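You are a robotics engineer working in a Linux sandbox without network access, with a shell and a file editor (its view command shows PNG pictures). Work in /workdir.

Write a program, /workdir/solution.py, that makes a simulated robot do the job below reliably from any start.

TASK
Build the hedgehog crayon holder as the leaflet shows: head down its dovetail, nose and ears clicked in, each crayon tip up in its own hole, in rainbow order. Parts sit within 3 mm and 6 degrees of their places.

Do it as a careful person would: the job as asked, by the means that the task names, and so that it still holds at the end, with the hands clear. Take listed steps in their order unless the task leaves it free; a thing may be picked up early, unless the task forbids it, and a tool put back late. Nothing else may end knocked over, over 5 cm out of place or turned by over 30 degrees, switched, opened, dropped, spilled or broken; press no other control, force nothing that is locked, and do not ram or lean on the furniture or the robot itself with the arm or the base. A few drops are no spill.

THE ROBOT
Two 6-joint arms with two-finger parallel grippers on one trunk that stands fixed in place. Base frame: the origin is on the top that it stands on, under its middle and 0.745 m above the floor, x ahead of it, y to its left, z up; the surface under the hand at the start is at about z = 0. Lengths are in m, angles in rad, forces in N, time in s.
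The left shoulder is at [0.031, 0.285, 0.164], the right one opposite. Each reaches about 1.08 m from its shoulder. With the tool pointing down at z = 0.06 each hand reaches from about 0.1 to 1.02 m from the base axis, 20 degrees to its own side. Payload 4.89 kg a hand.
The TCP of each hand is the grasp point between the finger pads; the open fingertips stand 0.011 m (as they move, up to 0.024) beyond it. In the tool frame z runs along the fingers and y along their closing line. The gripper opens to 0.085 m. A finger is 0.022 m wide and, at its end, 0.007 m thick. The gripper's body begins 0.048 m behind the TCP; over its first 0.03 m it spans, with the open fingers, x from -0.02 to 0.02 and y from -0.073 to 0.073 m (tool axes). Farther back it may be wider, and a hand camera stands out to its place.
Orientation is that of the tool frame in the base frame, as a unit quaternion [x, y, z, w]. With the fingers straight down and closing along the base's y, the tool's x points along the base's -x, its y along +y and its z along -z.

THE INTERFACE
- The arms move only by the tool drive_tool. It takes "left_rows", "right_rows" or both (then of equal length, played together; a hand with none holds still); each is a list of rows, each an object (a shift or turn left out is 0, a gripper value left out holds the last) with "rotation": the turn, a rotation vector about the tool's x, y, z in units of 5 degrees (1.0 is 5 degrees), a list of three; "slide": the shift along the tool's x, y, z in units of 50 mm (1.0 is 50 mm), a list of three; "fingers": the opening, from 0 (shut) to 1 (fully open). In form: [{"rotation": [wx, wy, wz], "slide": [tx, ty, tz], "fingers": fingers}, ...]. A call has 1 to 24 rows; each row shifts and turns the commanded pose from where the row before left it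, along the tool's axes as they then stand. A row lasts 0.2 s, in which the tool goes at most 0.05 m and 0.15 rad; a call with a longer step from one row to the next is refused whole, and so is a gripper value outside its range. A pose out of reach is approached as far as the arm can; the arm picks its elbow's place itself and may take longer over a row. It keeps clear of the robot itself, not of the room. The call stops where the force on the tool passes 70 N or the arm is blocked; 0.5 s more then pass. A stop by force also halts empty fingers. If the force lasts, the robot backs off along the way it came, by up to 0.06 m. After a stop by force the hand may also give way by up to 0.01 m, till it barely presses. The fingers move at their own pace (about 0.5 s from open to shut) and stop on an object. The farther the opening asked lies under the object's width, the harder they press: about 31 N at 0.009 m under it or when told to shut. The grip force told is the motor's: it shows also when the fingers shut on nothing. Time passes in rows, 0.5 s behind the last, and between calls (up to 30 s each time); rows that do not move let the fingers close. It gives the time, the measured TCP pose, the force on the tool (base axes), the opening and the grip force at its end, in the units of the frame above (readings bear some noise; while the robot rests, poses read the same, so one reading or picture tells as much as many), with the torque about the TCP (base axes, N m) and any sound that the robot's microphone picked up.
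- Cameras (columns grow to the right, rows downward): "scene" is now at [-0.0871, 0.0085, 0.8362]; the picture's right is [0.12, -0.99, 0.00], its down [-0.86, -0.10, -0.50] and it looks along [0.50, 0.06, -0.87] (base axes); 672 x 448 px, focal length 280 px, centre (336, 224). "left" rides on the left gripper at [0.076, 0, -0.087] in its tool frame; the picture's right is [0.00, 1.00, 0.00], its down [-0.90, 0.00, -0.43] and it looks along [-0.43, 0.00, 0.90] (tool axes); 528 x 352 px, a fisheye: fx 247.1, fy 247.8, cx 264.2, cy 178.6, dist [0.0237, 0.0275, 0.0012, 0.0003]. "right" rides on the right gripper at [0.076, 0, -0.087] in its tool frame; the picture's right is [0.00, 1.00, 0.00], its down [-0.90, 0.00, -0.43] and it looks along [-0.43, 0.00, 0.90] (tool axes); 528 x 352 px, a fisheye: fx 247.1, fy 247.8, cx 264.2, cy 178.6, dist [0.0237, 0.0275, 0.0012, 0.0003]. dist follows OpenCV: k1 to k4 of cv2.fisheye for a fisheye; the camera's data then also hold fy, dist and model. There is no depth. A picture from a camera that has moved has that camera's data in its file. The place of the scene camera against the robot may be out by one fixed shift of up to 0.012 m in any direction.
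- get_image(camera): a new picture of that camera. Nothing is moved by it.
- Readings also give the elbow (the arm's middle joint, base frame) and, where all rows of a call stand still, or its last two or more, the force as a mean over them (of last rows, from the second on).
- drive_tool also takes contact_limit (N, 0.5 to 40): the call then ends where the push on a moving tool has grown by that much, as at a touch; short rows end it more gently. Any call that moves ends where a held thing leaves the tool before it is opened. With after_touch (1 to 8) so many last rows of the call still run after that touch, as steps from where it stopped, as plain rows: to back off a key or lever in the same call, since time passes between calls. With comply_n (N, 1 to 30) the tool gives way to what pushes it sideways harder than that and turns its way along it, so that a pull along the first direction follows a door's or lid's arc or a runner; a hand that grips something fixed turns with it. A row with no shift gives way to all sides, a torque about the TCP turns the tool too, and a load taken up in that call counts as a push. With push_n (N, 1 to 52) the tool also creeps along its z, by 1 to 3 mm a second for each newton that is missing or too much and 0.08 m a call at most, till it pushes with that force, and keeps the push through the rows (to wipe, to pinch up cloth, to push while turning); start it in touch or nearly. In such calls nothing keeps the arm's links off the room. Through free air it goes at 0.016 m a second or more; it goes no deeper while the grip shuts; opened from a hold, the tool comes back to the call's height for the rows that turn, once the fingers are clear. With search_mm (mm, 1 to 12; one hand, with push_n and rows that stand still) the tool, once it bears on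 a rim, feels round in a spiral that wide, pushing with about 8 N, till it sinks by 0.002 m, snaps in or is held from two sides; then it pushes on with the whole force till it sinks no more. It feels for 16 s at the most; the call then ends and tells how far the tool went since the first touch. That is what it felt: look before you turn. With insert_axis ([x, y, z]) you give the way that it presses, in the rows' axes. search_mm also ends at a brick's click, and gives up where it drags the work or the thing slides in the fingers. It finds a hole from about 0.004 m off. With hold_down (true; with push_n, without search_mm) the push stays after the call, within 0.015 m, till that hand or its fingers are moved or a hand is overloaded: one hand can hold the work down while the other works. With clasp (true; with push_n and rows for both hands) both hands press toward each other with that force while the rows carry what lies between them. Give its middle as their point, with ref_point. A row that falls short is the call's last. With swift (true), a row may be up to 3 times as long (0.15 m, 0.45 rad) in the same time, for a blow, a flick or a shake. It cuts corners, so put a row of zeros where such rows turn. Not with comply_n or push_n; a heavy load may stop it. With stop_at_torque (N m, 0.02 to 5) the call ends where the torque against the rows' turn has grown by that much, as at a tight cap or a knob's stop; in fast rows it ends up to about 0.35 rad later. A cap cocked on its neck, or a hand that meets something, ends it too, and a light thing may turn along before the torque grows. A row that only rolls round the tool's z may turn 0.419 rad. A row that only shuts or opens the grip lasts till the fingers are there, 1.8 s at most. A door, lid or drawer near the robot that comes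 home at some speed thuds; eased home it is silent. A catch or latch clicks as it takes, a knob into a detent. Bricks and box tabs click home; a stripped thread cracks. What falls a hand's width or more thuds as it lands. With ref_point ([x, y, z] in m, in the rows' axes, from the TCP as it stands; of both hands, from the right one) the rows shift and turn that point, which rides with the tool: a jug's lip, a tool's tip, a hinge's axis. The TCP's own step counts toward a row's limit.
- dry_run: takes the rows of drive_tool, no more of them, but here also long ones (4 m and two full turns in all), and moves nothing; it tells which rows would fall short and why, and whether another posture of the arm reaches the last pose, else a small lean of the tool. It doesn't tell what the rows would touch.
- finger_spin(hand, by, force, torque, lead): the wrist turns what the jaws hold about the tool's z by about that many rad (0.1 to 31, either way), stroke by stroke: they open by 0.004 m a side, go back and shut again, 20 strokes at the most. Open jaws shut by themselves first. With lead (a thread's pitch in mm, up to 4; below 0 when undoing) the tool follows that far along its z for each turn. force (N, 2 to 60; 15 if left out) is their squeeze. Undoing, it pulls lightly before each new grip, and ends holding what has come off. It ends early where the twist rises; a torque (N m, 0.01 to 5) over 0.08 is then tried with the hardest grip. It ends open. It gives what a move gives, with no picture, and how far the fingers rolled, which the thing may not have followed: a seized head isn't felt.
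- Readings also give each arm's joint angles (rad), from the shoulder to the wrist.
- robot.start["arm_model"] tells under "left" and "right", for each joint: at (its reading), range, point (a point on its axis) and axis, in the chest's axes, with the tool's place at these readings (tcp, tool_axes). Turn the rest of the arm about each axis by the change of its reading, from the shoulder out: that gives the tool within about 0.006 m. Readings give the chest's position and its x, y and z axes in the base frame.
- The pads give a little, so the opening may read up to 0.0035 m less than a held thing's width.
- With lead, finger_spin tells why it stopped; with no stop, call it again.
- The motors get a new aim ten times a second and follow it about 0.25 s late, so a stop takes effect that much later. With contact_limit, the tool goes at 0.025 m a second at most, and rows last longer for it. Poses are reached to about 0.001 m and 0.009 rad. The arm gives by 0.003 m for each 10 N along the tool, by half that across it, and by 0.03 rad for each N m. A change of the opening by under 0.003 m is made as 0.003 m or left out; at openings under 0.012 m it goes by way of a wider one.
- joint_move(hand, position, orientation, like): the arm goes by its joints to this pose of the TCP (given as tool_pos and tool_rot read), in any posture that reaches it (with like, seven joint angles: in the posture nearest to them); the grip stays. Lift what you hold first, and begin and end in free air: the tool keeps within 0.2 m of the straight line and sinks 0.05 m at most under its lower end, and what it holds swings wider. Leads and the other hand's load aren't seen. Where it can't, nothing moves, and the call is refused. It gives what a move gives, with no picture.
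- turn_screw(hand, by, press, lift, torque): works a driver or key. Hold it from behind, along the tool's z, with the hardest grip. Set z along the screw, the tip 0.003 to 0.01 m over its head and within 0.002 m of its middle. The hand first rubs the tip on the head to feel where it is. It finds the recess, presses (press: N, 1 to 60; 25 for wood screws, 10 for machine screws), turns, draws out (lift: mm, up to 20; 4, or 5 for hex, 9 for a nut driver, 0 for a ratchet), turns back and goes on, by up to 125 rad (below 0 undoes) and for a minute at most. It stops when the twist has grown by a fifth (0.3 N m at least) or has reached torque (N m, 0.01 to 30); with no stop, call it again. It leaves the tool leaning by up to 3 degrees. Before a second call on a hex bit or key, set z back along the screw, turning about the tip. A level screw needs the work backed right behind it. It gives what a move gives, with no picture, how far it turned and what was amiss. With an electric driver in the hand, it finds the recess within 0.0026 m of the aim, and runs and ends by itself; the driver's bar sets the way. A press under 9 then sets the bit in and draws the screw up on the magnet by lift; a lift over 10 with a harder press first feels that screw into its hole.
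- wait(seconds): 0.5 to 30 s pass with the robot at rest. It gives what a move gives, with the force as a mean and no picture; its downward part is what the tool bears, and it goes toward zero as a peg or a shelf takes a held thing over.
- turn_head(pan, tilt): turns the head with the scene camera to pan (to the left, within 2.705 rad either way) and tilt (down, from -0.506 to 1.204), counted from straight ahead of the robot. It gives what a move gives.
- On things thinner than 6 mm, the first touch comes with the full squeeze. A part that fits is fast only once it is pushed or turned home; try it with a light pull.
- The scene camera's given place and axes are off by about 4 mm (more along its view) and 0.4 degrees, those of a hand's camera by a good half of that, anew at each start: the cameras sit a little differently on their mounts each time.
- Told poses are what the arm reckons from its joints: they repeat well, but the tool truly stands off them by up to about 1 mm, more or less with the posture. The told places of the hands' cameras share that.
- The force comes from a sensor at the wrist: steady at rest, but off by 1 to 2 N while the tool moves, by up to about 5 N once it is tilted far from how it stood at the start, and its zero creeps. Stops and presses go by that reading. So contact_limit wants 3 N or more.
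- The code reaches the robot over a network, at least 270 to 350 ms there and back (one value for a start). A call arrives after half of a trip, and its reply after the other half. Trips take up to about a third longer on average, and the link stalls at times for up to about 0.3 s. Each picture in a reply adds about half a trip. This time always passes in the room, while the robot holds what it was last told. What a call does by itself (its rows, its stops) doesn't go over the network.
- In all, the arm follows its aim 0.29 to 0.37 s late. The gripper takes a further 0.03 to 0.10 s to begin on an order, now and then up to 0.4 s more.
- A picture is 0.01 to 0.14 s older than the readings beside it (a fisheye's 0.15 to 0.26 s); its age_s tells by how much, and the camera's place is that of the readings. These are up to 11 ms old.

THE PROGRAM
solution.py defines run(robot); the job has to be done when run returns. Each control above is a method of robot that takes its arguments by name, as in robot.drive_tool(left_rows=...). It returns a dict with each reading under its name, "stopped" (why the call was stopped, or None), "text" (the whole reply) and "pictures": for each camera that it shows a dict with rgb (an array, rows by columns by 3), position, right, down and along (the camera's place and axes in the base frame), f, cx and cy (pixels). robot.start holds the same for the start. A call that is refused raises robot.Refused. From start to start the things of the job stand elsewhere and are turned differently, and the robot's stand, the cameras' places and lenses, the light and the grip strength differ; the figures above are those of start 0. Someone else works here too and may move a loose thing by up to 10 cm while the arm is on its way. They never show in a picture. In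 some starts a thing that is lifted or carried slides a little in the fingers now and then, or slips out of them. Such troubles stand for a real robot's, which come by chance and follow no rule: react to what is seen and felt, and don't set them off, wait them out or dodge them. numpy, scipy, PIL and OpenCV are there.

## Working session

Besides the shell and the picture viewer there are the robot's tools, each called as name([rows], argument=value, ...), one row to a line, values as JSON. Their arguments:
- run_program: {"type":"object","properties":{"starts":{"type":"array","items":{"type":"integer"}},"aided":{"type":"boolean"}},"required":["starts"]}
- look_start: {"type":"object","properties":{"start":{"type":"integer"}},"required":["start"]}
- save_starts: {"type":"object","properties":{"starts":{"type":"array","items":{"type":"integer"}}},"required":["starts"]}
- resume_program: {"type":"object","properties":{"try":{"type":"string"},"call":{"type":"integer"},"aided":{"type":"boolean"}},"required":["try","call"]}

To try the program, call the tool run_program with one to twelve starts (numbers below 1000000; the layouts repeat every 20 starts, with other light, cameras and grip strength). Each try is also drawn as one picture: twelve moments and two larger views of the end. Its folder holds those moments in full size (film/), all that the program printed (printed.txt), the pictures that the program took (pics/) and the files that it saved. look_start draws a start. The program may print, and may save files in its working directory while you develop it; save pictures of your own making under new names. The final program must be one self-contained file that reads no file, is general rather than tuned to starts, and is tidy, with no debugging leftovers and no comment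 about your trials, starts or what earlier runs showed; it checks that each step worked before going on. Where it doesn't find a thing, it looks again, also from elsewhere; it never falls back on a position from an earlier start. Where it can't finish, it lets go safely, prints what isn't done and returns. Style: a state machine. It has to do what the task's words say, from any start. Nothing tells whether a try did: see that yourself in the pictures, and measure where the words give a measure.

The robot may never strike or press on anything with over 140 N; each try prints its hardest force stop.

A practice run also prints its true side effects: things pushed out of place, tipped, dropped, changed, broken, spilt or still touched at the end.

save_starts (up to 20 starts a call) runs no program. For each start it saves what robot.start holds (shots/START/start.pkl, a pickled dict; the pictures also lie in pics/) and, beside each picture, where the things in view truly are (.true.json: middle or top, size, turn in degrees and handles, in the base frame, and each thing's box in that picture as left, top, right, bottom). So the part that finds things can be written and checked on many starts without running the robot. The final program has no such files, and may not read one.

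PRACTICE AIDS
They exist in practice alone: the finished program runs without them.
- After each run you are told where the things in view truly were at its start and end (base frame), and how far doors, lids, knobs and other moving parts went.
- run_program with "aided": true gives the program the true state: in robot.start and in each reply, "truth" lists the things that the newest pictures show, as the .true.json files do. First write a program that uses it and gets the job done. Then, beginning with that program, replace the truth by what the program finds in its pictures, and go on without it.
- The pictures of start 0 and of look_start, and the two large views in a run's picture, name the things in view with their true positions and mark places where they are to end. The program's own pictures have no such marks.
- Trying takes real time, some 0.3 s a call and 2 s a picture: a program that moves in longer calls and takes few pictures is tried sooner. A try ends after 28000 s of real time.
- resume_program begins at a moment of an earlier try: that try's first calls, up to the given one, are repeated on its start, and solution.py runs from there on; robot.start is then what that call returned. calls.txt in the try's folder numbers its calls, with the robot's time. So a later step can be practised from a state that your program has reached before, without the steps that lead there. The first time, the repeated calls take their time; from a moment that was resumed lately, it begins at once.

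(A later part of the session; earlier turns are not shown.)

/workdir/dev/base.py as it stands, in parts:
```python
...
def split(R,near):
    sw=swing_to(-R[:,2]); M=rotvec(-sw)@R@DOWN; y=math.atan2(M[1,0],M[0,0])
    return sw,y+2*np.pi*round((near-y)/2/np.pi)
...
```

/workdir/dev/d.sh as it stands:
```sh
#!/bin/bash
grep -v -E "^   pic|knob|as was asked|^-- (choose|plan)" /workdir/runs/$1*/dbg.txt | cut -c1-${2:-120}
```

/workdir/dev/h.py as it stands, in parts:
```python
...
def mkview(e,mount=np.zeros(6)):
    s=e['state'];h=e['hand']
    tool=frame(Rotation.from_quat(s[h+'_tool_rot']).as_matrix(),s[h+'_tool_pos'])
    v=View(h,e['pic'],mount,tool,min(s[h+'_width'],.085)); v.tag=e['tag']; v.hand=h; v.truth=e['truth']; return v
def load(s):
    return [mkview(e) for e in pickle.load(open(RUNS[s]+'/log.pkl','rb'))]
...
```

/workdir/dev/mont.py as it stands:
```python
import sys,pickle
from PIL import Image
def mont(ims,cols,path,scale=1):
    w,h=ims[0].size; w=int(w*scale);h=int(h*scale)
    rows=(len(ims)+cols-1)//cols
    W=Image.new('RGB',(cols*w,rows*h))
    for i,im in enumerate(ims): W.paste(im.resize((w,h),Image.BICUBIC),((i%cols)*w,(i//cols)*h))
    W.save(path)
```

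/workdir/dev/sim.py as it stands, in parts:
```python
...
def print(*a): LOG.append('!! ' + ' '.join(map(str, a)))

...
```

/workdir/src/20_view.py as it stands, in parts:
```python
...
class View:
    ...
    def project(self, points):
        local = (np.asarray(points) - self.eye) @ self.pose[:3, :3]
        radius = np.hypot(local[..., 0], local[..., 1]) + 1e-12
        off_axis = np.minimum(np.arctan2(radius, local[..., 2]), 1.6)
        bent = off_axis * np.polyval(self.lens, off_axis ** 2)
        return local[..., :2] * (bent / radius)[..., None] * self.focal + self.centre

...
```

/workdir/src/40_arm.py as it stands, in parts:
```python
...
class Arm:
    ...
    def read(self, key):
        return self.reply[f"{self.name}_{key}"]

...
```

run_program(starts=[21,22,23,24,25,27,28,30,32,33,35,39], aided=true)

```text
start 21: the program ran to its end; ended at 810 s after 385 calls; force stops 0; side effects: none; picture: runs/025_start21/film.png
truly, at the start (base frame, m): hedgehog head middle [0.324, 0.201, 0.029], turned -40.0 degrees; red jumbo crayon middle [0.36, -0.202, 0.053], turned -90.0 degrees; orange jumbo crayon middle [0.26, -0.248, 0.053], turned -90.0 degrees; yellow jumbo crayon middle [0.36, -0.294, 0.053], turned -90.0 degrees; green jumbo crayon middle [0.26, -0.156, 0.053], turned -90.0 degrees; teal jumbo crayon middle [0.26, -0.294, 0.053], turned -90.0 degrees; blue jumbo crayon middle [0.36, -0.248, 0.053], turned -90.0 degrees; purple jumbo crayon middle [0.26, -0.202, 0.053], turned -90.0 degrees; pink jumbo crayon middle [0.36, -0.156, 0.053], turned -90.0 degrees; hedgehog nose middle [0.255, 0.28, 0.016], turned -171.0 degrees; hedgehog ear middle [0.447, 0.001, 0.016], turned -110.0 degrees; hedgehog ear middle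 [0.325, 0.113, 0.016], turned -155.0 degrees; hedgehog leaflet middle [0.585, 0.0, 0.133], turned -90.0 degrees
truly, at the end (base frame, m): hedgehog head middle [0.315, 0.07, 0.029], turned -90.0 degrees; red jumbo crayon middle [0.29, 0.016, 0.083], turned -91.0 degrees; orange jumbo crayon middle [0.29, -0.018, 0.085], turned -90.0 degrees; yellow jumbo crayon middle [0.292, -0.052, 0.08], turned -89.0 degrees; green jumbo crayon middle [0.294, -0.083, 0.069], turned -90.0 degrees; teal jumbo crayon middle [0.341, 0.016, 0.083], turned -88.0 degrees; blue jumbo crayon middle [0.342, -0.018, 0.085], turned -89.0 degrees; purple jumbo crayon middle [0.34, -0.052, 0.08], turned -92.0 degrees; pink jumbo crayon middle [0.337, -0.083, 0.068], turned -95.0 degrees; hedgehog nose middle [0.315, 0.098, 0.028], turned 91.0 degrees; hedgehog ear middle [0.329, 0.053, 0.052], turned 89.0 degrees; hedgehog ear middle [0.302, 0.053, 0.052], turned 89.0 degrees
The hedgehog is built.

start 22: the program ran to its end; ended at 989 s after 451 calls; force stops 0; side effects: none; picture: runs/025_start22/film.png
truly, at the start (base frame, m): hedgehog head middle [0.391, 0.156, 0.029], turned 31.0 degrees; red jumbo crayon middle [0.36, -0.202, 0.053], turned -90.0 degrees; orange jumbo crayon middle [0.26, -0.248, 0.053], turned -90.0 degrees; yellow jumbo crayon middle [0.36, -0.294, 0.053], turned -90.0 degrees; green jumbo crayon middle [0.26, -0.156, 0.053], turned -90.0 degrees; teal jumbo crayon middle [0.26, -0.294, 0.053], turned -90.0 degrees; blue jumbo crayon middle [0.36, -0.248, 0.053], turned -90.0 degrees; purple jumbo crayon middle [0.26, -0.202, 0.053], turned -90.0 degrees; pink jumbo crayon middle [0.36, -0.156, 0.053], turned -90.0 degrees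; hedgehog nose middle [0.293, 0.307, 0.016], turned -21.0 degrees; hedgehog ear middle [0.312, 0.129, 0.016], turned -70.0 degrees; hedgehog ear middle [0.306, 0.174, 0.016], turned 14.0 degrees; hedgehog leaflet middle [0.593, 0.015, 0.133], turned -89.0 degrees; hedgehog body middle [0.315, -0.028, 0.038], turned -90.0 degrees
truly, at the end (base frame, m): hedgehog head middle [0.316, 0.074, 0.029], turned -90.0 degrees; red jumbo crayon middle [0.291, 0.018, 0.083], turned -90.0 degrees; orange jumbo crayon middle [0.29, -0.016, 0.085], turned -89.0 degrees; yellow jumbo crayon middle [0.292, -0.049, 0.08], turned -88.0 degrees; green jumbo crayon middle [0.295, -0.081, 0.068], turned -87.0 degrees; teal jumbo crayon middle [0.342, 0.018, 0.083], turned -89.0 degrees; blue jumbo crayon middle [0.342, -0.016, 0.085], turned -91.0 degrees; purple jumbo crayon middle [0.341, -0.049, 0.08], turned -92.0 degrees; pink jumbo crayon middle [0.338, -0.081, 0.068], turned -95.0 degrees; hedgehog nose middle [0.316, 0.101, 0.028], turned 90.0 degrees; hedgehog ear middle [0.33, 0.056, 0.052], turned 1.0 degrees; hedgehog ear middle [0.303, 0.056, 0.052], turned 90.0 degrees
left ear: it is not seen where it was expected
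The hedgehog is built.

start 23: the program ran to its end; ended at 1431 s after 700 calls; force stops 0; side effects: none; picture: runs/025_start23/film.png
truly, at the start (base frame, m): hedgehog head middle [0.397, 0.249, 0.029], turned 168.0 degrees; red jumbo crayon middle [0.36, -0.152, 0.053], turned -90.0 degrees; orange jumbo crayon middle [0.26, -0.198, 0.053], turned -90.0 degrees; yellow jumbo crayon middle [0.36, -0.244, 0.053], turned -90.0 degrees; green jumbo crayon middle [0.26, -0.106, 0.053], turned -90.0 degrees; teal jumbo crayon middle [0.26, -0.244, 0.053], turned -90.0 degrees; blue jumbo crayon middle [0.36, -0.198, 0.053], turned -90.0 degrees; purple jumbo crayon middle [0.26, -0.152, 0.053], turned -90.0 degrees; pink jumbo crayon middle [0.36, -0.106, 0.053], turned -90.0 degrees; hedgehog nose middle [0.308, 0.28, 0.016], turned 13.0 degrees; hedgehog ear middle [0.359, 0.154, 0.016], turned 160.0 degrees; hedgehog ear middle [0.313, 0.231, 0.016], turned 33.0 degrees; hedgehog leaflet middle [0.594, -0.028, 0.133], turned -89.0 degrees
truly, at the end (base frame, m): hedgehog head middle [0.314, 0.119, 0.029], turned -90.0 degrees; red jumbo crayon middle [0.36, -0.152, 0.053], turned -90.0 degrees; orange jumbo crayon middle [0.26, -0.198, 0.053], turned -90.0 degrees; yellow jumbo crayon middle [0.36, -0.244, 0.053], turned -90.0 degrees; green jumbo crayon middle [0.26, -0.106, 0.053], turned -90.0 degrees; teal jumbo crayon middle [0.26, -0.244, 0.053], turned -90.0 degrees; blue jumbo crayon middle [0.36, -0.198, 0.053], turned -90.0 degrees; purple jumbo crayon middle [0.26, -0.152, 0.053], turned -90.0 degrees; pink jumbo crayon middle [0.36, -0.106, 0.053], turned -90.0 degrees; hedgehog nose middle [0.314, 0.147, 0.028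], turned 90.0 degrees; hedgehog ear middle [0.261, 0.18, 0.017], turned -78.0 degrees; hedgehog ear middle [0.301, 0.102, 0.052], turned 92.0 degrees
left ear: the fingers did not close on it as planned
left ear: the hand has no room at the part's place
left ear: the hand has no room at the part's place
left ear: the hand has no room at the part's place
right ear: there is no room to take hold of it
right ear: there is no room to take hold of it
right ear: there is no room to take hold of it
right ear: there is no room to take hold of it
right ear: there is no room to take hold of it
right ear: there is no room to take hold of it
right ear: there is no room to take hold of it
right ear: it is not seen where it was expected
Not done: right ear, pink, purple, blue, teal, green, yellow, orange, red

start 24: the program ran to its end; ended at 894 s after 430 calls; force stops 0; side effects: none; picture: runs/025_start24/film.png
truly, at the start (base frame, m): hedgehog head middle [0.443, 0.204, 0.029], turned 61.0 degrees; red jumbo crayon middle [0.41, -0.102, 0.053], turned -90.0 degrees; orange jumbo crayon middle [0.31, -0.148, 0.053], turned -90.0 degrees; yellow jumbo crayon middle [0.41, -0.194, 0.053], turned -90.0 degrees; green jumbo crayon middle [0.31, -0.056, 0.053], turned -90.0 degrees; teal jumbo crayon middle [0.31, -0.194, 0.053], turned -90.0 degrees; blue jumbo crayon middle [0.41, -0.148, 0.053], turned -90.0 degrees; purple jumbo crayon middle [0.31, -0.102, 0.053], turned -90.0 degrees; pink jumbo crayon middle [0.41, -0.056, 0.053], turned -90.0 degrees; hedgehog nose middle [0.306, 0.402, 0.016], turned -100.0 degrees; hedgehog ear middle [0.474, 0.135, 0.016], turned -21.0 degrees; hedgehog ear middle [0.318, 0.181, 0.016], turned -20.0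 degrees; hedgehog leaflet middle [0.644, 0.073, 0.133], turned -90.0 degrees; hedgehog body middle [0.365, 0.072, 0.038], turned -90.0 degrees; hedgehog kit board middle [0.345, 0.1, 0.013], turned -90.0 degrees
truly, at the end (base frame, m): hedgehog head middle [0.367, 0.171, 0.029], turned -92.0 degrees; red jumbo crayon middle [0.341, 0.117, 0.083], turned -92.0 degrees; orange jumbo crayon middle [0.34, 0.082, 0.085], turned -92.0 degrees; yellow jumbo crayon middle [0.34, 0.05, 0.08], turned -91.0 degrees; green jumbo crayon middle [0.342, 0.018, 0.068], turned -88.0 degrees; teal jumbo crayon middle [0.392, 0.115, 0.083], turned -89.0 degrees; blue jumbo crayon middle [0.391, 0.081, 0.085], turned -92.0 degrees; purple jumbo crayon middle [0.389, 0.048, 0.08], turned -94.0 degrees; pink jumbo crayon middle [0.385, 0.016, 0.068], turned -97.0 degrees; hedgehog nose middle [0.368, 0.198, 0.028], turned 89.0 degrees; hedgehog ear middle [0.353, 0.154, 0.052], turned 88.0 degrees; hedgehog ear middle [0.38, 0.153, 0.052], turned 60.0 degrees
The hedgehog is built.

start 25: the program ran to its end; ended at 1089 s after 521 calls; force stops 0; side effects: none; picture: runs/025_start25/film.png
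truly, at the start (base frame, m): hedgehog head middle [0.398, 0.239, 0.029], turned -49.0 degrees; red jumbo crayon middle [0.41, -0.102, 0.053], turned -90.0 degrees; orange jumbo crayon middle [0.31, -0.148, 0.053], turned -90.0 degrees; yellow jumbo crayon middle [0.41, -0.194, 0.053], turned -90.0 degrees; green jumbo crayon middle [0.31, -0.056, 0.053], turned -90.0 degrees; teal jumbo crayon middle [0.31, -0.194, 0.053], turned -90.0 degrees; blue jumbo crayon middle [0.41, -0.148, 0.053], turned -90.0 degrees; purple jumbo crayon middle [0.31, -0.102, 0.053], turned -90.0 degrees; pink jumbo crayon middle [0.41, -0.056, 0.053], turned -90.0 degrees; hedgehog nose middle [0.293, 0.177, 0.016], turned -154.0 degrees; hedgehog ear middle [0.352, 0.316, 0.016], turned 133.0 degrees; hedgehog ear middle [0.488, 0.314, 0.016], turned 97.0 degrees; hedgehog leaflet middle [0.635, 0.128, 0.133], turned -88.0 degrees; hedgehog body middle [0.365, 0.071, 0.038], turned -90.0 degrees
truly, at the end (base frame, m): hedgehog head middle [0.366, 0.173, 0.029], turned -90.0 degrees; red jumbo crayon middle [0.341, 0.119, 0.083], turned -90.0 degrees; orange jumbo crayon middle [0.341, 0.084, 0.085], turned -90.0 degrees; yellow jumbo crayon middle [0.343, 0.051, 0.08], turned -90.0 degrees; green jumbo crayon middle [0.346, 0.02, 0.069], turned -87.0 degrees; teal jumbo crayon middle [0.392, 0.119, 0.083], turned -88.0 degrees; blue jumbo crayon middle [0.392, 0.085, 0.085], turned -91.0 degrees; purple jumbo crayon middle [0.392, 0.052, 0.08], turned -92.0 degrees; pink jumbo crayon middle [0.389, 0.02, 0.068], turned -95.0 degrees; hedgehog nose middle [0.366, 0.201, 0.028], turned 90.0 degrees; hedgehog ear middle [0.353, 0.156, 0.052], turned 90.0 degrees; hedgehog ear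 middle [0.38, 0.156, 0.052], turned 88.0 degrees
left ear: the hand has no room at the part's place
left ear: the hand has no room at the part's place
The hedgehog is built.

start 27: the program ran to its end; ended at 1019 s after 540 calls; force stops 0; side effects: none; picture: runs/025_start27/film.png
truly, at the start (base frame, m): hedgehog head middle [0.387, 0.179, 0.029], turned 122.0 degrees; red jumbo crayon middle [0.41, -0.202, 0.053], turned -90.0 degrees; orange jumbo crayon middle [0.31, -0.248, 0.053], turned -90.0 degrees; yellow jumbo crayon middle [0.41, -0.294, 0.053], turned -90.0 degrees; green jumbo crayon middle [0.31, -0.156, 0.053], turned -90.0 degrees; teal jumbo crayon middle [0.31, -0.294, 0.053], turned -90.0 degrees; blue jumbo crayon middle [0.41, -0.248, 0.053], turned -90.0 degrees; purple jumbo crayon middle [0.31, -0.202, 0.053], turned -90.0 degrees; pink jumbo crayon middle [0.41, -0.156, 0.053], turned -90.0 degrees; hedgehog nose middle [0.351, 0.335, 0.016], turned -76.0 degrees; hedgehog ear middle [0.464, 0.124, 0.016], turned -36.0 degrees; hedgehog ear middle [0.469, 0.038, 0.016], turned -48.0 degrees; hedgehog leaflet middle [0.645, 0.058, 0.133], turned -90.0 degrees
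truly, at the end (base frame, m): hedgehog head middle [0.371, 0.204, 0.023], turned -59.0 degrees; red jumbo crayon middle [0.41, -0.202, 0.053], turned -90.0 degrees; orange jumbo crayon middle [0.31, -0.248, 0.053], turned -90.0 degrees; yellow jumbo crayon middle [0.41, -0.294, 0.053], turned -90.0 degrees; green jumbo crayon middle [0.31, -0.156, 0.053], turned -90.0 degrees; teal jumbo crayon middle [0.31, -0.294, 0.053], turned -90.0 degrees; blue jumbo crayon middle [0.41, -0.248, 0.053], turned -90.0 degrees; purple jumbo crayon middle [0.31, -0.202, 0.053], turned -90.0 degrees; pink jumbo crayon middle [0.41, -0.156, 0.053], turned -90.0 degrees; hedgehog nose middle [0.351, 0.335, 0.016], turned -76.0 degrees; hedgehog ear middle [0.464, 0.124, 0.016], turned -36.0 degrees; hedgehog ear middle [0.469, 0.038, 0.016], turned -48.0 degrees
head: the left hand was stopped: stopped in row 6 (left hand): the held thing left the tool; the commanded pos
head: it is not found
head: it is not found
head: it is not found
head: it is not found
head: it is not found
head: it is not found
head: it is not found
Not done: head, nose, left ear, right ear, pink, purple, blue, teal, green, yellow, orange, red

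start 28: the program ran to its end; ended at 916 s after 429 calls; force stops 0; side effects: none; picture: runs/025_start28/film.png
truly, at the start (base frame, m): hedgehog head middle [0.332, 0.25, 0.029], turned 69.0 degrees; red jumbo crayon middle [0.36, -0.102, 0.053], turned -90.0 degrees; orange jumbo crayon middle [0.26, -0.148, 0.053], turned -90.0 degrees; yellow jumbo crayon middle [0.36, -0.194, 0.053], turned -90.0 degrees; green jumbo crayon middle [0.26, -0.056, 0.053], turned -90.0 degrees; teal jumbo crayon middle [0.26, -0.194, 0.053], turned -90.0 degrees; blue jumbo crayon middle [0.36, -0.148, 0.053], turned -90.0 degrees; purple jumbo crayon middle [0.26, -0.102, 0.053], turned -90.0 degrees; pink jumbo crayon middle [0.36, -0.056, 0.053], turned -90.0 degrees; hedgehog nose middle [0.316, 0.335, 0.016], turned -138.0 degrees; hedgehog ear middle [0.398, 0.163, 0.016], turned 52.0 degrees; hedgehog ear middle [0.448, 0.144, 0.016], turned 166.0 degrees; hedgehog leaflet middle [0.592, 0.065, 0.133], turned -91.0 degrees; hedgehog body middle [0.315, 0.072, 0.038], turned -90.0 degrees
truly, at the end (base frame, m): hedgehog head middle [0.314, 0.176, 0.029], turned -90.0 degrees; red jumbo crayon middle [0.289, 0.121, 0.083], turned -149.0 degrees; orange jumbo crayon middle [0.289, 0.087, 0.085], turned -90.0 degrees; yellow jumbo crayon middle [0.29, 0.054, 0.08], turned -88.0 degrees; green jumbo crayon middle [0.293, 0.022, 0.068], turned -87.0 degrees; teal jumbo crayon middle [0.34, 0.121, 0.083], turned -87.0 degrees; blue jumbo crayon middle [0.341, 0.087, 0.085], turned -89.0 degrees; purple jumbo crayon middle [0.339, 0.054, 0.08], turned -92.0 degrees; pink jumbo crayon middle [0.337, 0.022, 0.068], turned -103.0 degrees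; hedgehog nose middle [0.314, 0.203, 0.028], turned 59.0 degrees; hedgehog ear middle [0.301, 0.158, 0.052], turned 87.0 degrees; hedgehog ear middle [0.328, 0.158, 0.052], turned 89.0 degrees
The hedgehog is built.

start 30: the program ran to its end; ended at 813 s after 383 calls; force stops 0; side effects: none; picture: runs/025_start30/film.png
truly, at the start (base frame, m): hedgehog head middle [0.409, 0.006, 0.029], turned 7.0 degrees; red jumbo crayon middle [0.41, -0.302, 0.053], turned -90.0 degrees; orange jumbo crayon middle [0.31, -0.348, 0.053], turned -90.0 degrees; yellow jumbo crayon middle [0.41, -0.394, 0.053], turned -90.0 degrees; green jumbo crayon middle [0.31, -0.256, 0.053], turned -90.0 degrees; teal jumbo crayon middle [0.31, -0.394, 0.053], turned -90.0 degrees; blue jumbo crayon middle [0.41, -0.348, 0.053], turned -90.0 degrees; purple jumbo crayon middle [0.31, -0.302, 0.053], turned -90.0 degrees; pink jumbo crayon middle [0.41, -0.256, 0.053], turned -90.0 degrees; hedgehog nose middle [0.329, 0.193, 0.016], turned 140.0 degrees; hedgehog ear middle [0.443, 0.098, 0.016], turned 80.0 degrees; hedgehog ear middle [0.363, 0.061, 0.016], turned -16.0 degrees; hedgehog leaflet middle [0.642, -0.093, 0.133], turned -89.0 degrees; hedgehog body middle [0.365, -0.129, 0.038], turned -90.0 degrees; hedgehog kit board middle [0.345, -0.1, 0.013], turned -90.0 degrees
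truly, at the end (base frame, m): hedgehog head middle [0.366, -0.033, 0.029], turned -91.0 degrees; red jumbo crayon middle [0.34, -0.087, 0.083], turned -92.0 degrees; orange jumbo crayon middle [0.339, -0.121, 0.085], turned -90.0 degrees; yellow jumbo crayon middle [0.34, -0.154, 0.08], turned -89.0 degrees; green jumbo crayon middle [0.342, -0.186, 0.068], turned -88.0 degrees; teal jumbo crayon middle [0.391, -0.088, 0.083], turned -89.0 degrees; blue jumbo crayon middle [0.391, -0.122, 0.085], turned -91.0 degrees; purple jumbo crayon middle [0.389, -0.155, 0.08], turned -93.0 degrees; pink jumbo crayon middle [0.385, -0.187, 0.068], turned -92.0 degrees; hedgehog nose middle [0.367, -0.005, 0.028], turned 88.0 degrees; hedgehog ear middle [0.38, -0.05, 0.052], turned 90.0 degrees; hedgehog ear middle [0.353, -0.05, 0.052], turned 90.0 degrees
The hedgehog is built.

start 32: the program ran to its end; ended at 829 s after 399 calls; force stops 0; side effects: none; picture: runs/025_start32/film.png
truly, at the start (base frame, m): hedgehog head middle [0.417, 0.214, 0.029], turned 14.0 degrees; red jumbo crayon middle [0.41, -0.152, 0.053], turned -90.0 degrees; orange jumbo crayon middle [0.31, -0.198, 0.053], turned -90.0 degrees; yellow jumbo crayon middle [0.41, -0.244, 0.053], turned -90.0 degrees; green jumbo crayon middle [0.31, -0.106, 0.053], turned -90.0 degrees; teal jumbo crayon middle [0.31, -0.244, 0.053], turned -90.0 degrees; blue jumbo crayon middle [0.41, -0.198, 0.053], turned -90.0 degrees; purple jumbo crayon middle [0.31, -0.152, 0.053], turned -90.0 degrees; pink jumbo crayon middle [0.41, -0.106, 0.053], turned -90.0 degrees; hedgehog nose middle [0.295, 0.36, 0.016], turned -134.0 degrees; hedgehog ear middle [0.473, 0.006, 0.016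], turned 12.0 degrees; hedgehog ear middle [0.447, -0.024, 0.016], turned -115.0 degrees; hedgehog leaflet middle [0.635, 0.05, 0.133], turned -90.0 degrees; hedgehog body middle [0.365, 0.021, 0.038], turned -90.0 degrees; hedgehog kit board middle [0.345, 0.05, 0.013], turned -90.0 degrees
truly, at the end (base frame, m): hedgehog head middle [0.362, 0.12, 0.029], turned -89.0 degrees; red jumbo crayon middle [0.338, 0.064, 0.083], turned -89.0 degrees; orange jumbo crayon middle [0.339, 0.03, 0.085], turned -88.0 degrees; yellow jumbo crayon middle [0.341, -0.004, 0.08], turned -86.0 degrees; green jumbo crayon middle [0.345, -0.035, 0.068], turned -84.0 degrees; teal jumbo crayon middle [0.389, 0.065, 0.083], turned -86.0 degrees; blue jumbo crayon middle [0.391, 0.031, 0.085], turned -89.0 degrees; purple jumbo crayon middle [0.39, -0.002, 0.08], turned -91.0 degrees; pink jumbo crayon middle [0.388, -0.034, 0.068], turned -93.0 degrees; hedgehog nose middle [0.362, 0.147, 0.028], turned 91.0 degrees; hedgehog ear middle [0.349, 0.102, 0.052], turned 91.0 degrees; hedgehog ear middle [0.376, 0.102, 0.052], turned 90.0 degrees
The hedgehog is built.

start 33: the program ran to its end; ended at 1215 s after 608 calls; force stops 0; side effects: none; picture: runs/025_start33/film.png
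truly, at the start (base frame, m): hedgehog head middle [0.458, 0.209, 0.029], turned -152.0 degrees; red jumbo crayon middle [0.41, -0.202, 0.053], turned -90.0 degrees; orange jumbo crayon middle [0.31, -0.248, 0.053], turned -90.0 degrees; yellow jumbo crayon middle [0.41, -0.294, 0.053], turned -90.0 degrees; green jumbo crayon middle [0.31, -0.156, 0.053], turned -90.0 degrees; teal jumbo crayon middle [0.31, -0.294, 0.053], turned -90.0 degrees; blue jumbo crayon middle [0.41, -0.248, 0.053], turned -90.0 degrees; purple jumbo crayon middle [0.31, -0.202, 0.053], turned -90.0 degrees; pink jumbo crayon middle [0.41, -0.156, 0.053], turned -90.0 degrees; hedgehog nose middle [0.351, 0.296, 0.016], turned 14.0 degrees; hedgehog ear middle [0.483, 0.134, 0.016], turned 90.0 degrees; hedgehog ear middle [0.387, 0.144, 0.016], turned 159.0 degrees; hedgehog leaflet middle [0.644, -0.054, 0.133], turned -90.0 degrees; hedgehog body middle [0.365, -0.029, 0.038], turned -90.0 degrees; hedgehog kit board middle [0.345, 0.0, 0.013], turned -90.0 degrees
truly, at the end (base frame, m): hedgehog head middle [0.363, 0.068, 0.029], turned -91.0 degrees; red jumbo crayon middle [0.336, 0.014, 0.083], turned -91.0 degrees; orange jumbo crayon middle [0.336, -0.021, 0.085], turned -89.0 degrees; yellow jumbo crayon middle [0.337, -0.053, 0.08], turned -89.0 degrees; green jumbo crayon middle [0.339, -0.085, 0.068], turned -87.0 degrees; teal jumbo crayon middle [0.387, 0.013, 0.083], turned -88.0 degrees; blue jumbo crayon middle [0.388, -0.021, 0.085], turned -90.0 degrees; purple jumbo crayon middle [0.386, -0.054, 0.08], turned -93.0 degrees; pink jumbo crayon middle [0.382, -0.086, 0.068], turned -95.0 degrees; hedgehog nose middle [0.363, 0.096, 0.028], turned 175.0 degrees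; hedgehog ear middle [0.376, 0.05, 0.052], turned -3.0 degrees; hedgehog ear middle [0.349, 0.051, 0.052], turned 119.0 degrees
nose: the left hand was stopped: stopped in row 4 (left hand): the held thing left the tool; the commanded pos
left ear: it is not seen where it was expected
right ear: it is not seen where it was expected
The hedgehog is built.

start 35: the program ran to its end; ended at 1025 s after 503 calls; force stops 0; side effects: none; picture: runs/025_start35/film.png
truly, at the start (base frame, m): hedgehog head middle [0.403, 0.199, 0.029], turned -105.0 degrees; red jumbo crayon middle [0.41, -0.202, 0.053], turned -90.0 degrees; orange jumbo crayon middle [0.31, -0.248, 0.053], turned -90.0 degrees; yellow jumbo crayon middle [0.41, -0.294, 0.053], turned -90.0 degrees; green jumbo crayon middle [0.31, -0.156, 0.053], turned -90.0 degrees; teal jumbo crayon middle [0.31, -0.294, 0.053], turned -90.0 degrees; blue jumbo crayon middle [0.41, -0.248, 0.053], turned -90.0 degrees; purple jumbo crayon middle [0.31, -0.202, 0.053], turned -90.0 degrees; pink jumbo crayon middle [0.41, -0.156, 0.053], turned -90.0 degrees; hedgehog nose middle [0.368, 0.28, 0.016], turned -92.0 degrees; hedgehog ear middle [0.417, 0.064, 0.016], turned 169.0 degrees; hedgehog ear middle [0.411, 0.101, 0.016], turned -138.0 degrees; hedgehog leaflet middle [0.64, -0.006, 0.133], turned -91.0 degrees; hedgehog body middle [0.365, -0.029, 0.038], turned -90.0 degrees; hedgehog kit board middle [0.345, 0.0, 0.013], turned -90.0 degrees
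truly, at the end (base frame, m): hedgehog head middle [0.366, 0.071, 0.029], turned -91.0 degrees; red jumbo crayon middle [0.339, 0.016, 0.083], turned -92.0 degrees; orange jumbo crayon middle [0.338, -0.018, 0.085], turned -91.0 degrees; yellow jumbo crayon middle [0.339, -0.051, 0.08], turned -89.0 degrees; green jumbo crayon middle [0.342, -0.083, 0.068], turned -87.0 degrees; teal jumbo crayon middle [0.391, 0.015, 0.083], turned -89.0 degrees; blue jumbo crayon middle [0.39, -0.019, 0.085], turned -91.0 degrees; purple jumbo crayon middle [0.388, -0.052, 0.08], turned -92.0 degrees; pink jumbo crayon middle [0.385, -0.084, 0.068], turned -96.0 degrees; hedgehog nose middle [0.366, 0.098, 0.028], turned 57.0 degrees; hedgehog ear middle [0.352, 0.053, 0.052], turned 91.0 degrees; hedgehog ear middle [0.379, 0.053, 0.052], turned 89.0 degrees
left ear: the left hand was stopped: stopped in row 18 (left hand): the held thing left the tool; the commande
The hedgehog is built.

start 39: the program ran to its end; ended at 824 s after 394 calls; force stops 0; side effects: none; picture: runs/025_start39/film.png
truly, at the start (base frame, m): hedgehog head middle [0.263, 0.014, 0.029], turned 1.0 degrees; red jumbo crayon middle [0.36, -0.302, 0.053], turned -90.0 degrees; orange jumbo crayon middle [0.26, -0.348, 0.053], turned -90.0 degrees; yellow jumbo crayon middle [0.36, -0.394, 0.053], turned -90.0 degrees; green jumbo crayon middle [0.26, -0.256, 0.053], turned -90.0 degrees; teal jumbo crayon middle [0.26, -0.394, 0.053], turned -90.0 degrees; blue jumbo crayon middle [0.36, -0.348, 0.053], turned -90.0 degrees; purple jumbo crayon middle [0.26, -0.302, 0.053], turned -90.0 degrees; pink jumbo crayon middle [0.36, -0.256, 0.053], turned -90.0 degrees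; hedgehog nose middle [0.305, 0.127, 0.016], turned -8.0 degrees; hedgehog ear middle [0.336, 0.039, 0.016], turned 119.0 degrees; hedgehog ear middle [0.418, 0.0, 0.016], turned -70.0 degrees; hedgehog leaflet middle [0.593, -0.177, 0.133], turned -91.0 degrees; hedgehog body middle [0.315, -0.128, 0.038], turned -90.0 degrees; hedgehog kit board middle [0.295, -0.1, 0.013], turned -90.0 degrees
truly, at the end (base frame, m): hedgehog head middle [0.317, -0.031, 0.029], turned -89.0 degrees; red jumbo crayon middle [0.292, -0.086, 0.083], turned -91.0 degrees; orange jumbo crayon middle [0.292, -0.12, 0.085], turned -88.0 degrees; yellow jumbo crayon middle [0.293, -0.153, 0.08], turned -89.0 degrees; green jumbo crayon middle [0.296, -0.185, 0.068], turned -120.0 degrees; teal jumbo crayon middle [0.343, -0.086, 0.083], turned 63.0 degrees; blue jumbo crayon middle [0.343, -0.12, 0.085], turned -91.0 degrees; purple jumbo crayon middle [0.342, -0.153, 0.08], turned -91.0 degrees; pink jumbo crayon middle [0.339, -0.185, 0.068], turned -94.0 degrees; hedgehog nose middle [0.316, -0.003, 0.028], turned 91.0 degrees; hedgehog ear middle [0.331, -0.048, 0.052], turned 91.0 degrees; hedgehog ear middle [0.304, -0.048, 0.052], turned 120.0 degrees
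The hedgehog is built.
```

```bash
cd /workdir && python dev/s.py 025_start2[2357] | grep -v -E "^  (pink|purple|blue|teal|green|yellow|orange|red) right" | cut -c1-700; python dev/s.py 025_start3[35] | grep -v -E "^  (pink|purple|blue|teal|green|yellow|orange|red) right" | cut -c1-600
```

```text
== 025_start22
  head left 330 #152 | SURVEY CALIBRATE i <left ear: it is not seen where it was expected@#65> SURVEY i SET_ASIDE i l hand[1.63, 0.08, 0.72][-0.0, 0.1, -0.5] p(-1.5,0.3,15.6) P12 v
  nose left 453 #209 | i SET_ASIDE i l w10.8>8.6 p(-0.4,0.4,3.0) P20s v
  left ear left 554 #262 | i SET_ASIDE i l w9.5>7.4 p(-0.7,-0.1,4.2) P20s v
  right ear left 628 #297 | i l w9.1>6.6 p(-0.6,-0.3,4.2) P20s v
   REVIEW <The hedgehog is built.@#439> cpu 52 calls 451
== 025_start23
  head right 291 #123 | SURVEY CALIBRATE i SET_ASIDE i l p(-1.9,0.1,0.1) v
  nose left 417 #181 | i SET_ASIDE i l hand[0.0, -0.72, 1.92][-0.0, 0.0, 0.0] p(-0.1,-0.0,3.0) P20s v
  left ear left 932 #445 | i <left ear: the fingers did not close on it as planned@#190> SURVEY i l <left ear: the hand has no room at the part's place@#245> PUT_BACK SURVEY i l <left ear: the hand has no room at the part's place@#301> PUT_BACK SURVEY i SET_ASIDE i l <left ear: the hand has no room at the part's place@#376> PUT_BACK SURVEY i l p(0.1,0.1,4.6) P20s v
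   i <right ear: there is no room to take hold of it@#451> SURVEY i <right ear: there is no room to take hold of it@#487> SURVEY i <right ear: there is no room to take hold of it@#522> SURVEY i <right ear: there is no room to take hold of it@#557> SURVEY i <right ear: there is no room to take hold of it@#592> SURVEY i <right ear: there is no room to take hold of it@#627> SURVEY i <right ear: there is no room to take hold of it@#662> SURVEY i <right ear: it is not seen where it was expected@#688> <Not done: right ear, pink, purple, blue, teal, green, yellow, orange, red@#688> cpu 124 calls 700
== 025_start25
  head left 195 #92 | SURVEY CALIBRATE i l p(-1.8,-0.0,37.9) p(-1.8,0.8,0.1) v
  nose left 297 #144 | i SET_ASIDE i l p(0.3,-0.3,2.4) P20s v
  left ear left 631 #316 | i l <left ear: the hand has no room at the part's place@#159> PUT_BACK SURVEY i l <left ear: the hand has no room at the part's place@#208> PUT_BACK SURVEY i SET_ASIDE i SET_ASIDE i l w8.9>6.7 p(0.6,0.2,4.7) P20s v
  right ear left 709 #353 | i l w8.9>7.0 p(-0.2,-0.2,4.2) P20s v
  green left 1059 #510 | REVIEW v
   REVIEW <The hedgehog is built.@#510> cpu 60 calls 521
== 025_start27
   SURVEY CALIBRATE i l [79 stopped in row 6 (left hand): the held thing left the tool; the commanded pose is] <head: the left hand was stopped: stopped in row 6 (left hand): the held thing left the @#77> SURVEY {head 0.14} <head: it is not found@#147> SURVEY {head 0.00} <head: it is not found@#212> SURVEY {head 0.00} <head: it is not found@#277> SURVEY <head: it is not found@#342> SURVEY <head: it is not found@#407> SURVEY {head 0.17} {head 0.28} <head: it is not found@#472> SURVEY {head 0.16} {head 0.24} <head: it is not found@#537> <Not done: head, nose, left ear, right ear, pink, purple, blue, teal, green, yellow, ora@#537>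 cpu 177 calls 540
== 025_start33
  head left 227 #111 | SURVEY CALIBRATE i l p(-1.3,-0.6,37.6) p(-1.6,0.8,38.4) p(-1.5,-0.8,37.3) p(-1.8,1.3,38.5) p(-1.7,-1.8,39.8) l p(-1.3,0.1,-0.2) v
  nose left 552 #289 | i SET_ASIDE i SET_ASIDE i SET_ASIDE i SET_ASIDE i [202 stopped in row 4 (left hand): the held thing left the tool; the commanded pose i] <nose: the left hand was stopped: stopped in row 4 (left hand): the held thing left the @#198> SURVEY i SET_ASIDE i l hand[0.0, 0.6, 1.82][0.0, 0.0, -0.0] p(0.2,0.6,3.2) P20s v
  left ear left 750 #386 | i SET_ASIDE i <left ear: it is not seen where it was expected@#312> SURVEY i l w10.7>8.7 p(0.8,0.2,4.7) P20s v
  right ear left 882 #455 | i <right ear: it is not seen where it was expected@#386> SURVEY i l p(-0.4,0.2,3.3) P20s v
   REVIEW {head 0.43} <The hedgehog is built.@#596> cpu 76 calls 608
== 025_start35
  head left 312 #150 | SURVEY CALIBRATE i SET_ASIDE i l p(-1.8,0.2,-0.1) v
  nose left 413 #204 | i SET_ASIDE i l w9.7>7.6 p(-0.1,-0.1,2.9) P20s v
  left ear left 571 #287 | i SET_ASIDE [221 stopped in row 18 (left hand): the held thing left the tool; the commanded pose ] <left ear: the left hand was stopped: stopped in row 18 (left hand): the held thing left@#218> SURVEY i l w8.9>6.9 p(-0.3,0.4,5.7) P20s v
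  right ear left 670 #341 | i SET_ASIDE i l w8.9>6.2 p(0.1,0.8,4.3) P20s v
   REVIEW <The hedgehog is built.@#492> cpu 76 calls 503
```

View /workdir/runs/025_start27/film.png

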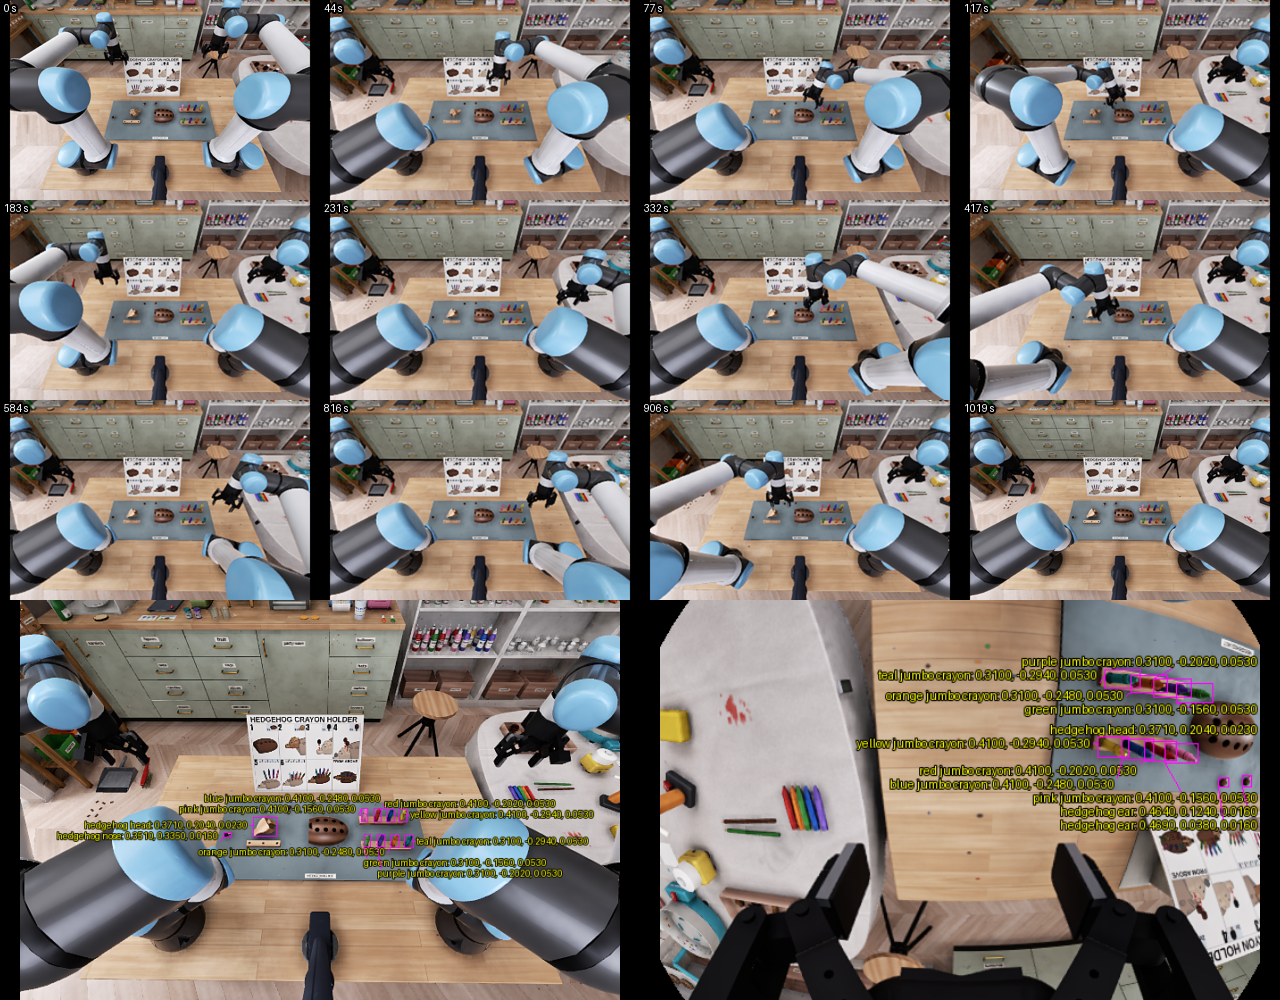

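```bash
cd /workdir && python - <<'EOF'
exec(open('/workdir/dev/h.py').read())
L=pickle.load(open('runs/025_start27/log.pkl','rb'))
dbg=open('runs/025_start27/dbg.txt').read().split('\n')
print('\n'.join(l[:200] for l in dbg if 'head' in l or 'width' in l or '>>' in l)[:2200])
best=[]
for i,e in enumerate(L):
    t=[t for t in e['truth'] or [] if 'head' in t['name']]
    if t and i>20:
        v=mkview(e,e['mount']); best.append((np.linalg.norm(v.eye-t[0]['centre']),i,v,t[0]))
best.sort(key=lambda b:b[0]); print(best[0][3])
ims=[]
for d,i,v,t in best[:3]+best[12:30:6]:
    c=v.project(np.array(t['centre'])).astype(int); im=cv2.getRectSubPix(v.image.astype(np.uint8),(100,100),tuple(map(float,c))); ims.append(cv2.resize(im,None,fx=3,fy=3,interpolation=cv2.INTER_CUBIC)); print(i,round(d,2))
Image.fromarray(np.vstack([np.hstack(ims[:3]),np.hstack(ims[3:6])])).save('v/a.png')
EOF
grep -h -B1 -A3 "left the tool" runs/025_start{27,33,35}/calls.txt | cut -c1-260 | head -20
```

```text
-- begin head left 0 #0
-- survey head left 10 #4
  match head 0.73  [384.6 182.2  29. ] yaw -58.2 err [-2.4  3.2  0. ] T 122.0 0
-- calibrate head right 51 #30
  match head 0.87  [386.6 180.2  29. ] yaw -58.0 err [-0.4  1.2  0. ] T 122.0 0
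-- choose head left 131 #65
-- plan head left 131 #65
-- inspect head left 131 #65
  match head 0.81  [387.2 179.5  29. ] yaw -57.9 err [0.2 0.5 0. ] T 122.0 0
-- choose head left 145 #68
-- plan head left 145 #68
-- approach head left 159 #72
  match head 0.79  [387.  179.8  29. ] yaw -57.9 err [-0.   0.8  0. ] T 122.0 0
-- take head left 159 #73
  width 53.7 err [ 0.52 -0.19 -1.  ]
-- line_up head left 168 #77
   >> 79 stopped in row 6 (left hand): the held thing left the tool; the commanded pose is now the measured one
!! head: the left hand was stopped: stopped in row 6 (left hand): the held thing left the tool; the commanded pose is now the measured one
-- recover head left 171 #79
-- survey head left 175 #81
  match head 0.14  [589.2  63.5  29. ] yaw -7.4 err [ 218.2 -140.5    6. ] T -59.0 151
-- choose head left 284 #147
!! head: it is not found
-- recover head left 284 #147
-- survey head left 284 #147
  match head 0.00  [600.5 198.2  29. ] yaw 9.0 err [229.5  -5.8   6. ] T -59.0 151
-- choose head left 404 #212
!! head: it is not found
-- recover head left 404 #212
-- survey head left 404 #212
  match head 0.00  [618.6 172.7  29. ] yaw -15.0 err [247.6 -31.3   6. ] T -59.0 151
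-- choose head left 522 #277
!! head: it is not found
-- recover head left 522 #277
-- survey head left 522 #277
-- choose head left 641 #342
!! head: it is not found
-- recover head left 641 #342
-- survey head left 641 #342
-- choose head left 760 #407
!! head: it is not found
-- recover head left 760 #407
-- survey head left 760 #407
  match head 0.17  [585.5  60.5  29. ] yaw -7.5 err [ 214.5 -143.5    6. ] T -59.0 151
  match head 0.28  [584.5  59.8  29. ] yaw -6.1 err [ 213.5 -144.2    6. ] T -59.0 151
-- choose head left 881 #472
!! head: it is not found
-- recover head left 881 #472
-- survey head left 881 #472
  match head 0.16  [587.5  60.   29. ] yaw -6.8 err [ 216.5 -144.     6. ] T -59.0 151
  match head 0.24  [587.2  60.5  29. ] ya
{'name': 'hedgehog head', 'centre': [0.371, 0.204, 0.023], 'size': [0.076, 0.054, 0.04], 'yaw': -59.0, 'tilt': 151, 'foot_top_z': [-0.013, 0.059]}
157 0.31
57 0.31
77 0.31
21 0.33
96 0.33
82 0.34
```

View /workdir/v/a.png

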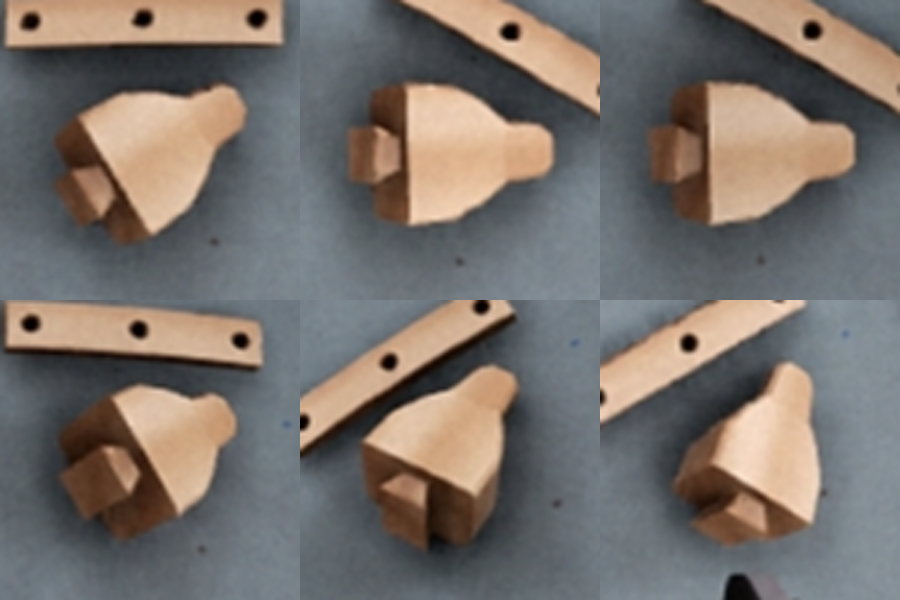

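```bash
cd /workdir && dev/d.sh 025_start23 130 | sed -n '/accept nose/,/accept left ear/p' | grep -v -E "match (board|body)|^-- (recover|survey)" | head -70
```

```text
-- accept nose left 417 #181
-- inspect left ear left 417 #181
  match left ear 0.79  [263.7 141.6  18.1] yaw 43.2 err [-0.3  0.6  2.1] T -22.0 90
-- approach left ear left 434 #189
  match left ear 0.86  [263.6 141.7  18.4] yaw 43.5 err [-0.4  0.7  2.4] T -22.0 90
-- take left ear left 434 #190
  width 0.0 err [-1.49 -1.48 -4.9 ]
!! left ear: the fingers did not close on it as planned
-- inspect left ear right 490 #222
  match left ear 0.84  [312.3 231.3  16.7] yaw 36.1 err [-0.7  0.3  0.7] T 33.0 90
  match left ear 0.84  [312.3 231.3  16.2] yaw 35.8 err [-0.7  0.3  0.2] T 33.0 90
-- approach left ear left 516 #233
  match left ear 0.84  [311.6 231.5  16.2] yaw 35.1 err [-1.4  0.5  0.2] T 33.0 90
-- take left ear left 516 #234
  width 14.3 err [ 0.06  0.64 -0.18]
-- line_up left ear left 526 #238
  match head 0.80  [314.1 119.1  29. ] yaw 90.2 err [-0.9  0.1  0. ] T -90.0 0
  match left ear 0.68  [299.3 101.4  84.5] yaw -55.4 err [-0.7 -0.6  0.5] T 89.0 1
  in hand [ 0.   -0.62  1.32] [ 0. -0. -0.]
-- insert left ear left 540 #245
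!! left ear: the hand has no room at the part's place
-- put_back left ear left 540 #245
-- inspect left ear right 600 #278
  match left ear 0.86  [310.3 231.4  17.2] yaw 36.5 err [-0.7 -0.6  1.2] T -22.0 90
  match left ear 0.81  [310.3 231.5  16.2] yaw 36.2 err [-0.7 -0.5  0.2] T -22.0 90
-- approach left ear left 626 #289
  match left ear 0.89  [309.7 231.9  16.2] yaw 35.4 err [-1.3 -0.1  0.2] T -22.0 90
-- take left ear left 626 #290
  width 14.3 err [ 0.22 -0.1   0.04]
-- line_up left ear left 636 #294
  match head 0.83  [314.2 119.   29. ] yaw 90.2 err [-0.8  0.   0. ] T -90.0 0
  match left ear 0.71  [300.1 101.8  83.6] yaw -169.7 err [-0.9 -0.2  0.6] T 90.0 0
  in hand [ 0.   -0.66  1.3 ] [-0. -0.  0.]
-- insert left ear left 650 #301
!! left ear: the hand has no room at the part's place
-- put_back left ear left 650 #301
-- inspect left ear right 710 #334
  match left ear 0.87  [308.5 232.5  17.1] yaw 36.1 err [-0.5  0.5  1.1] T -22.0 90
  match left ear 0.84  [308.5 232.6  16.2] yaw 35.8 err [-0.5  0.6  0.2] T -22.0 90
-- approach left ear left 740 #345
  match left ear 0.85  [308.7 232.9  16.2] yaw 36.3 err [-0.3  0.9  0.2] T -22.0 90
-- take left ear left 740 #346
  width 14.3 err [-0.15 -0.03 -0.22]
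-- set_aside left ear left 749 #350
-- inspect left ear left 760 #356
  match left ear 0.85  [322.9 231.   16.8] yaw 45.7 err [-1.1  0.   0.8] T -21.0 90
  match left ear 0.84  [322.9 231.1  16.2] yaw 45.6 err [-1.1  0.1  0.2] T -21.0 90
-- approach left ear left 770 #364
  match left ear 0.78  [322.6 231.   16.2] yaw 43.5 err [-1.4 -0.   0.2] T -21.0 90
-- take left ear left 770 #365
  width 14.3 err [-0.16  0.26  0.2 ]
-- line_up left ear left 780 #369
  match head 0.82  [314.1 119.2  29. ] yaw 90.2 err [-0.9  0.2  0. ] T -90.0 0
  match left ear 0.74  [299.1 101.8  83.2] yaw -165.5 err [-0.9 -0.2  1.2] T 89.0 1
  in hand [ 0.   -0.69  0.91] [ 0. -0.  0.]
-- insert left ear left 794 #376
!! left ear: the hand has no room at the part's place
-- put_back left ear left 794 #376
-- inspect left ear right 854 #409
  match left ear 0.84  [321.1 230.7  16.9] yaw 44.5 err [-0.9  0.7  0.9] T -21.0 90
  match left ear 0.80  [321.1 230.8  16.2] yaw 44.4 err [-0.9  0.8  0.2] T -21.0 90
-- approach left ear left 883 #420
  match left ear 0.85  [321.  230.8  16.2] yaw 43.2 err [-1.   0.8  0.2] T -21.0 90
-- take left ear left 883 #421
  width 14.3 err [-0.36  0.26 -0.1 ]
-- line_up left ear left 892 #425
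  match head 0.80  [314.1 119.   29. ] yaw 90.2 err [-0.9  0.   0. ] T -90.0 0
  match left ear 0.68  [298.9 101.7  82.5] yaw -131.7 err [-0.1 -0.3  0.5] T 90.0 1
  in hand [ 0.   -0.65  0.86] [-0. -0.  0.]
-- insert left ear left 906 #432
```

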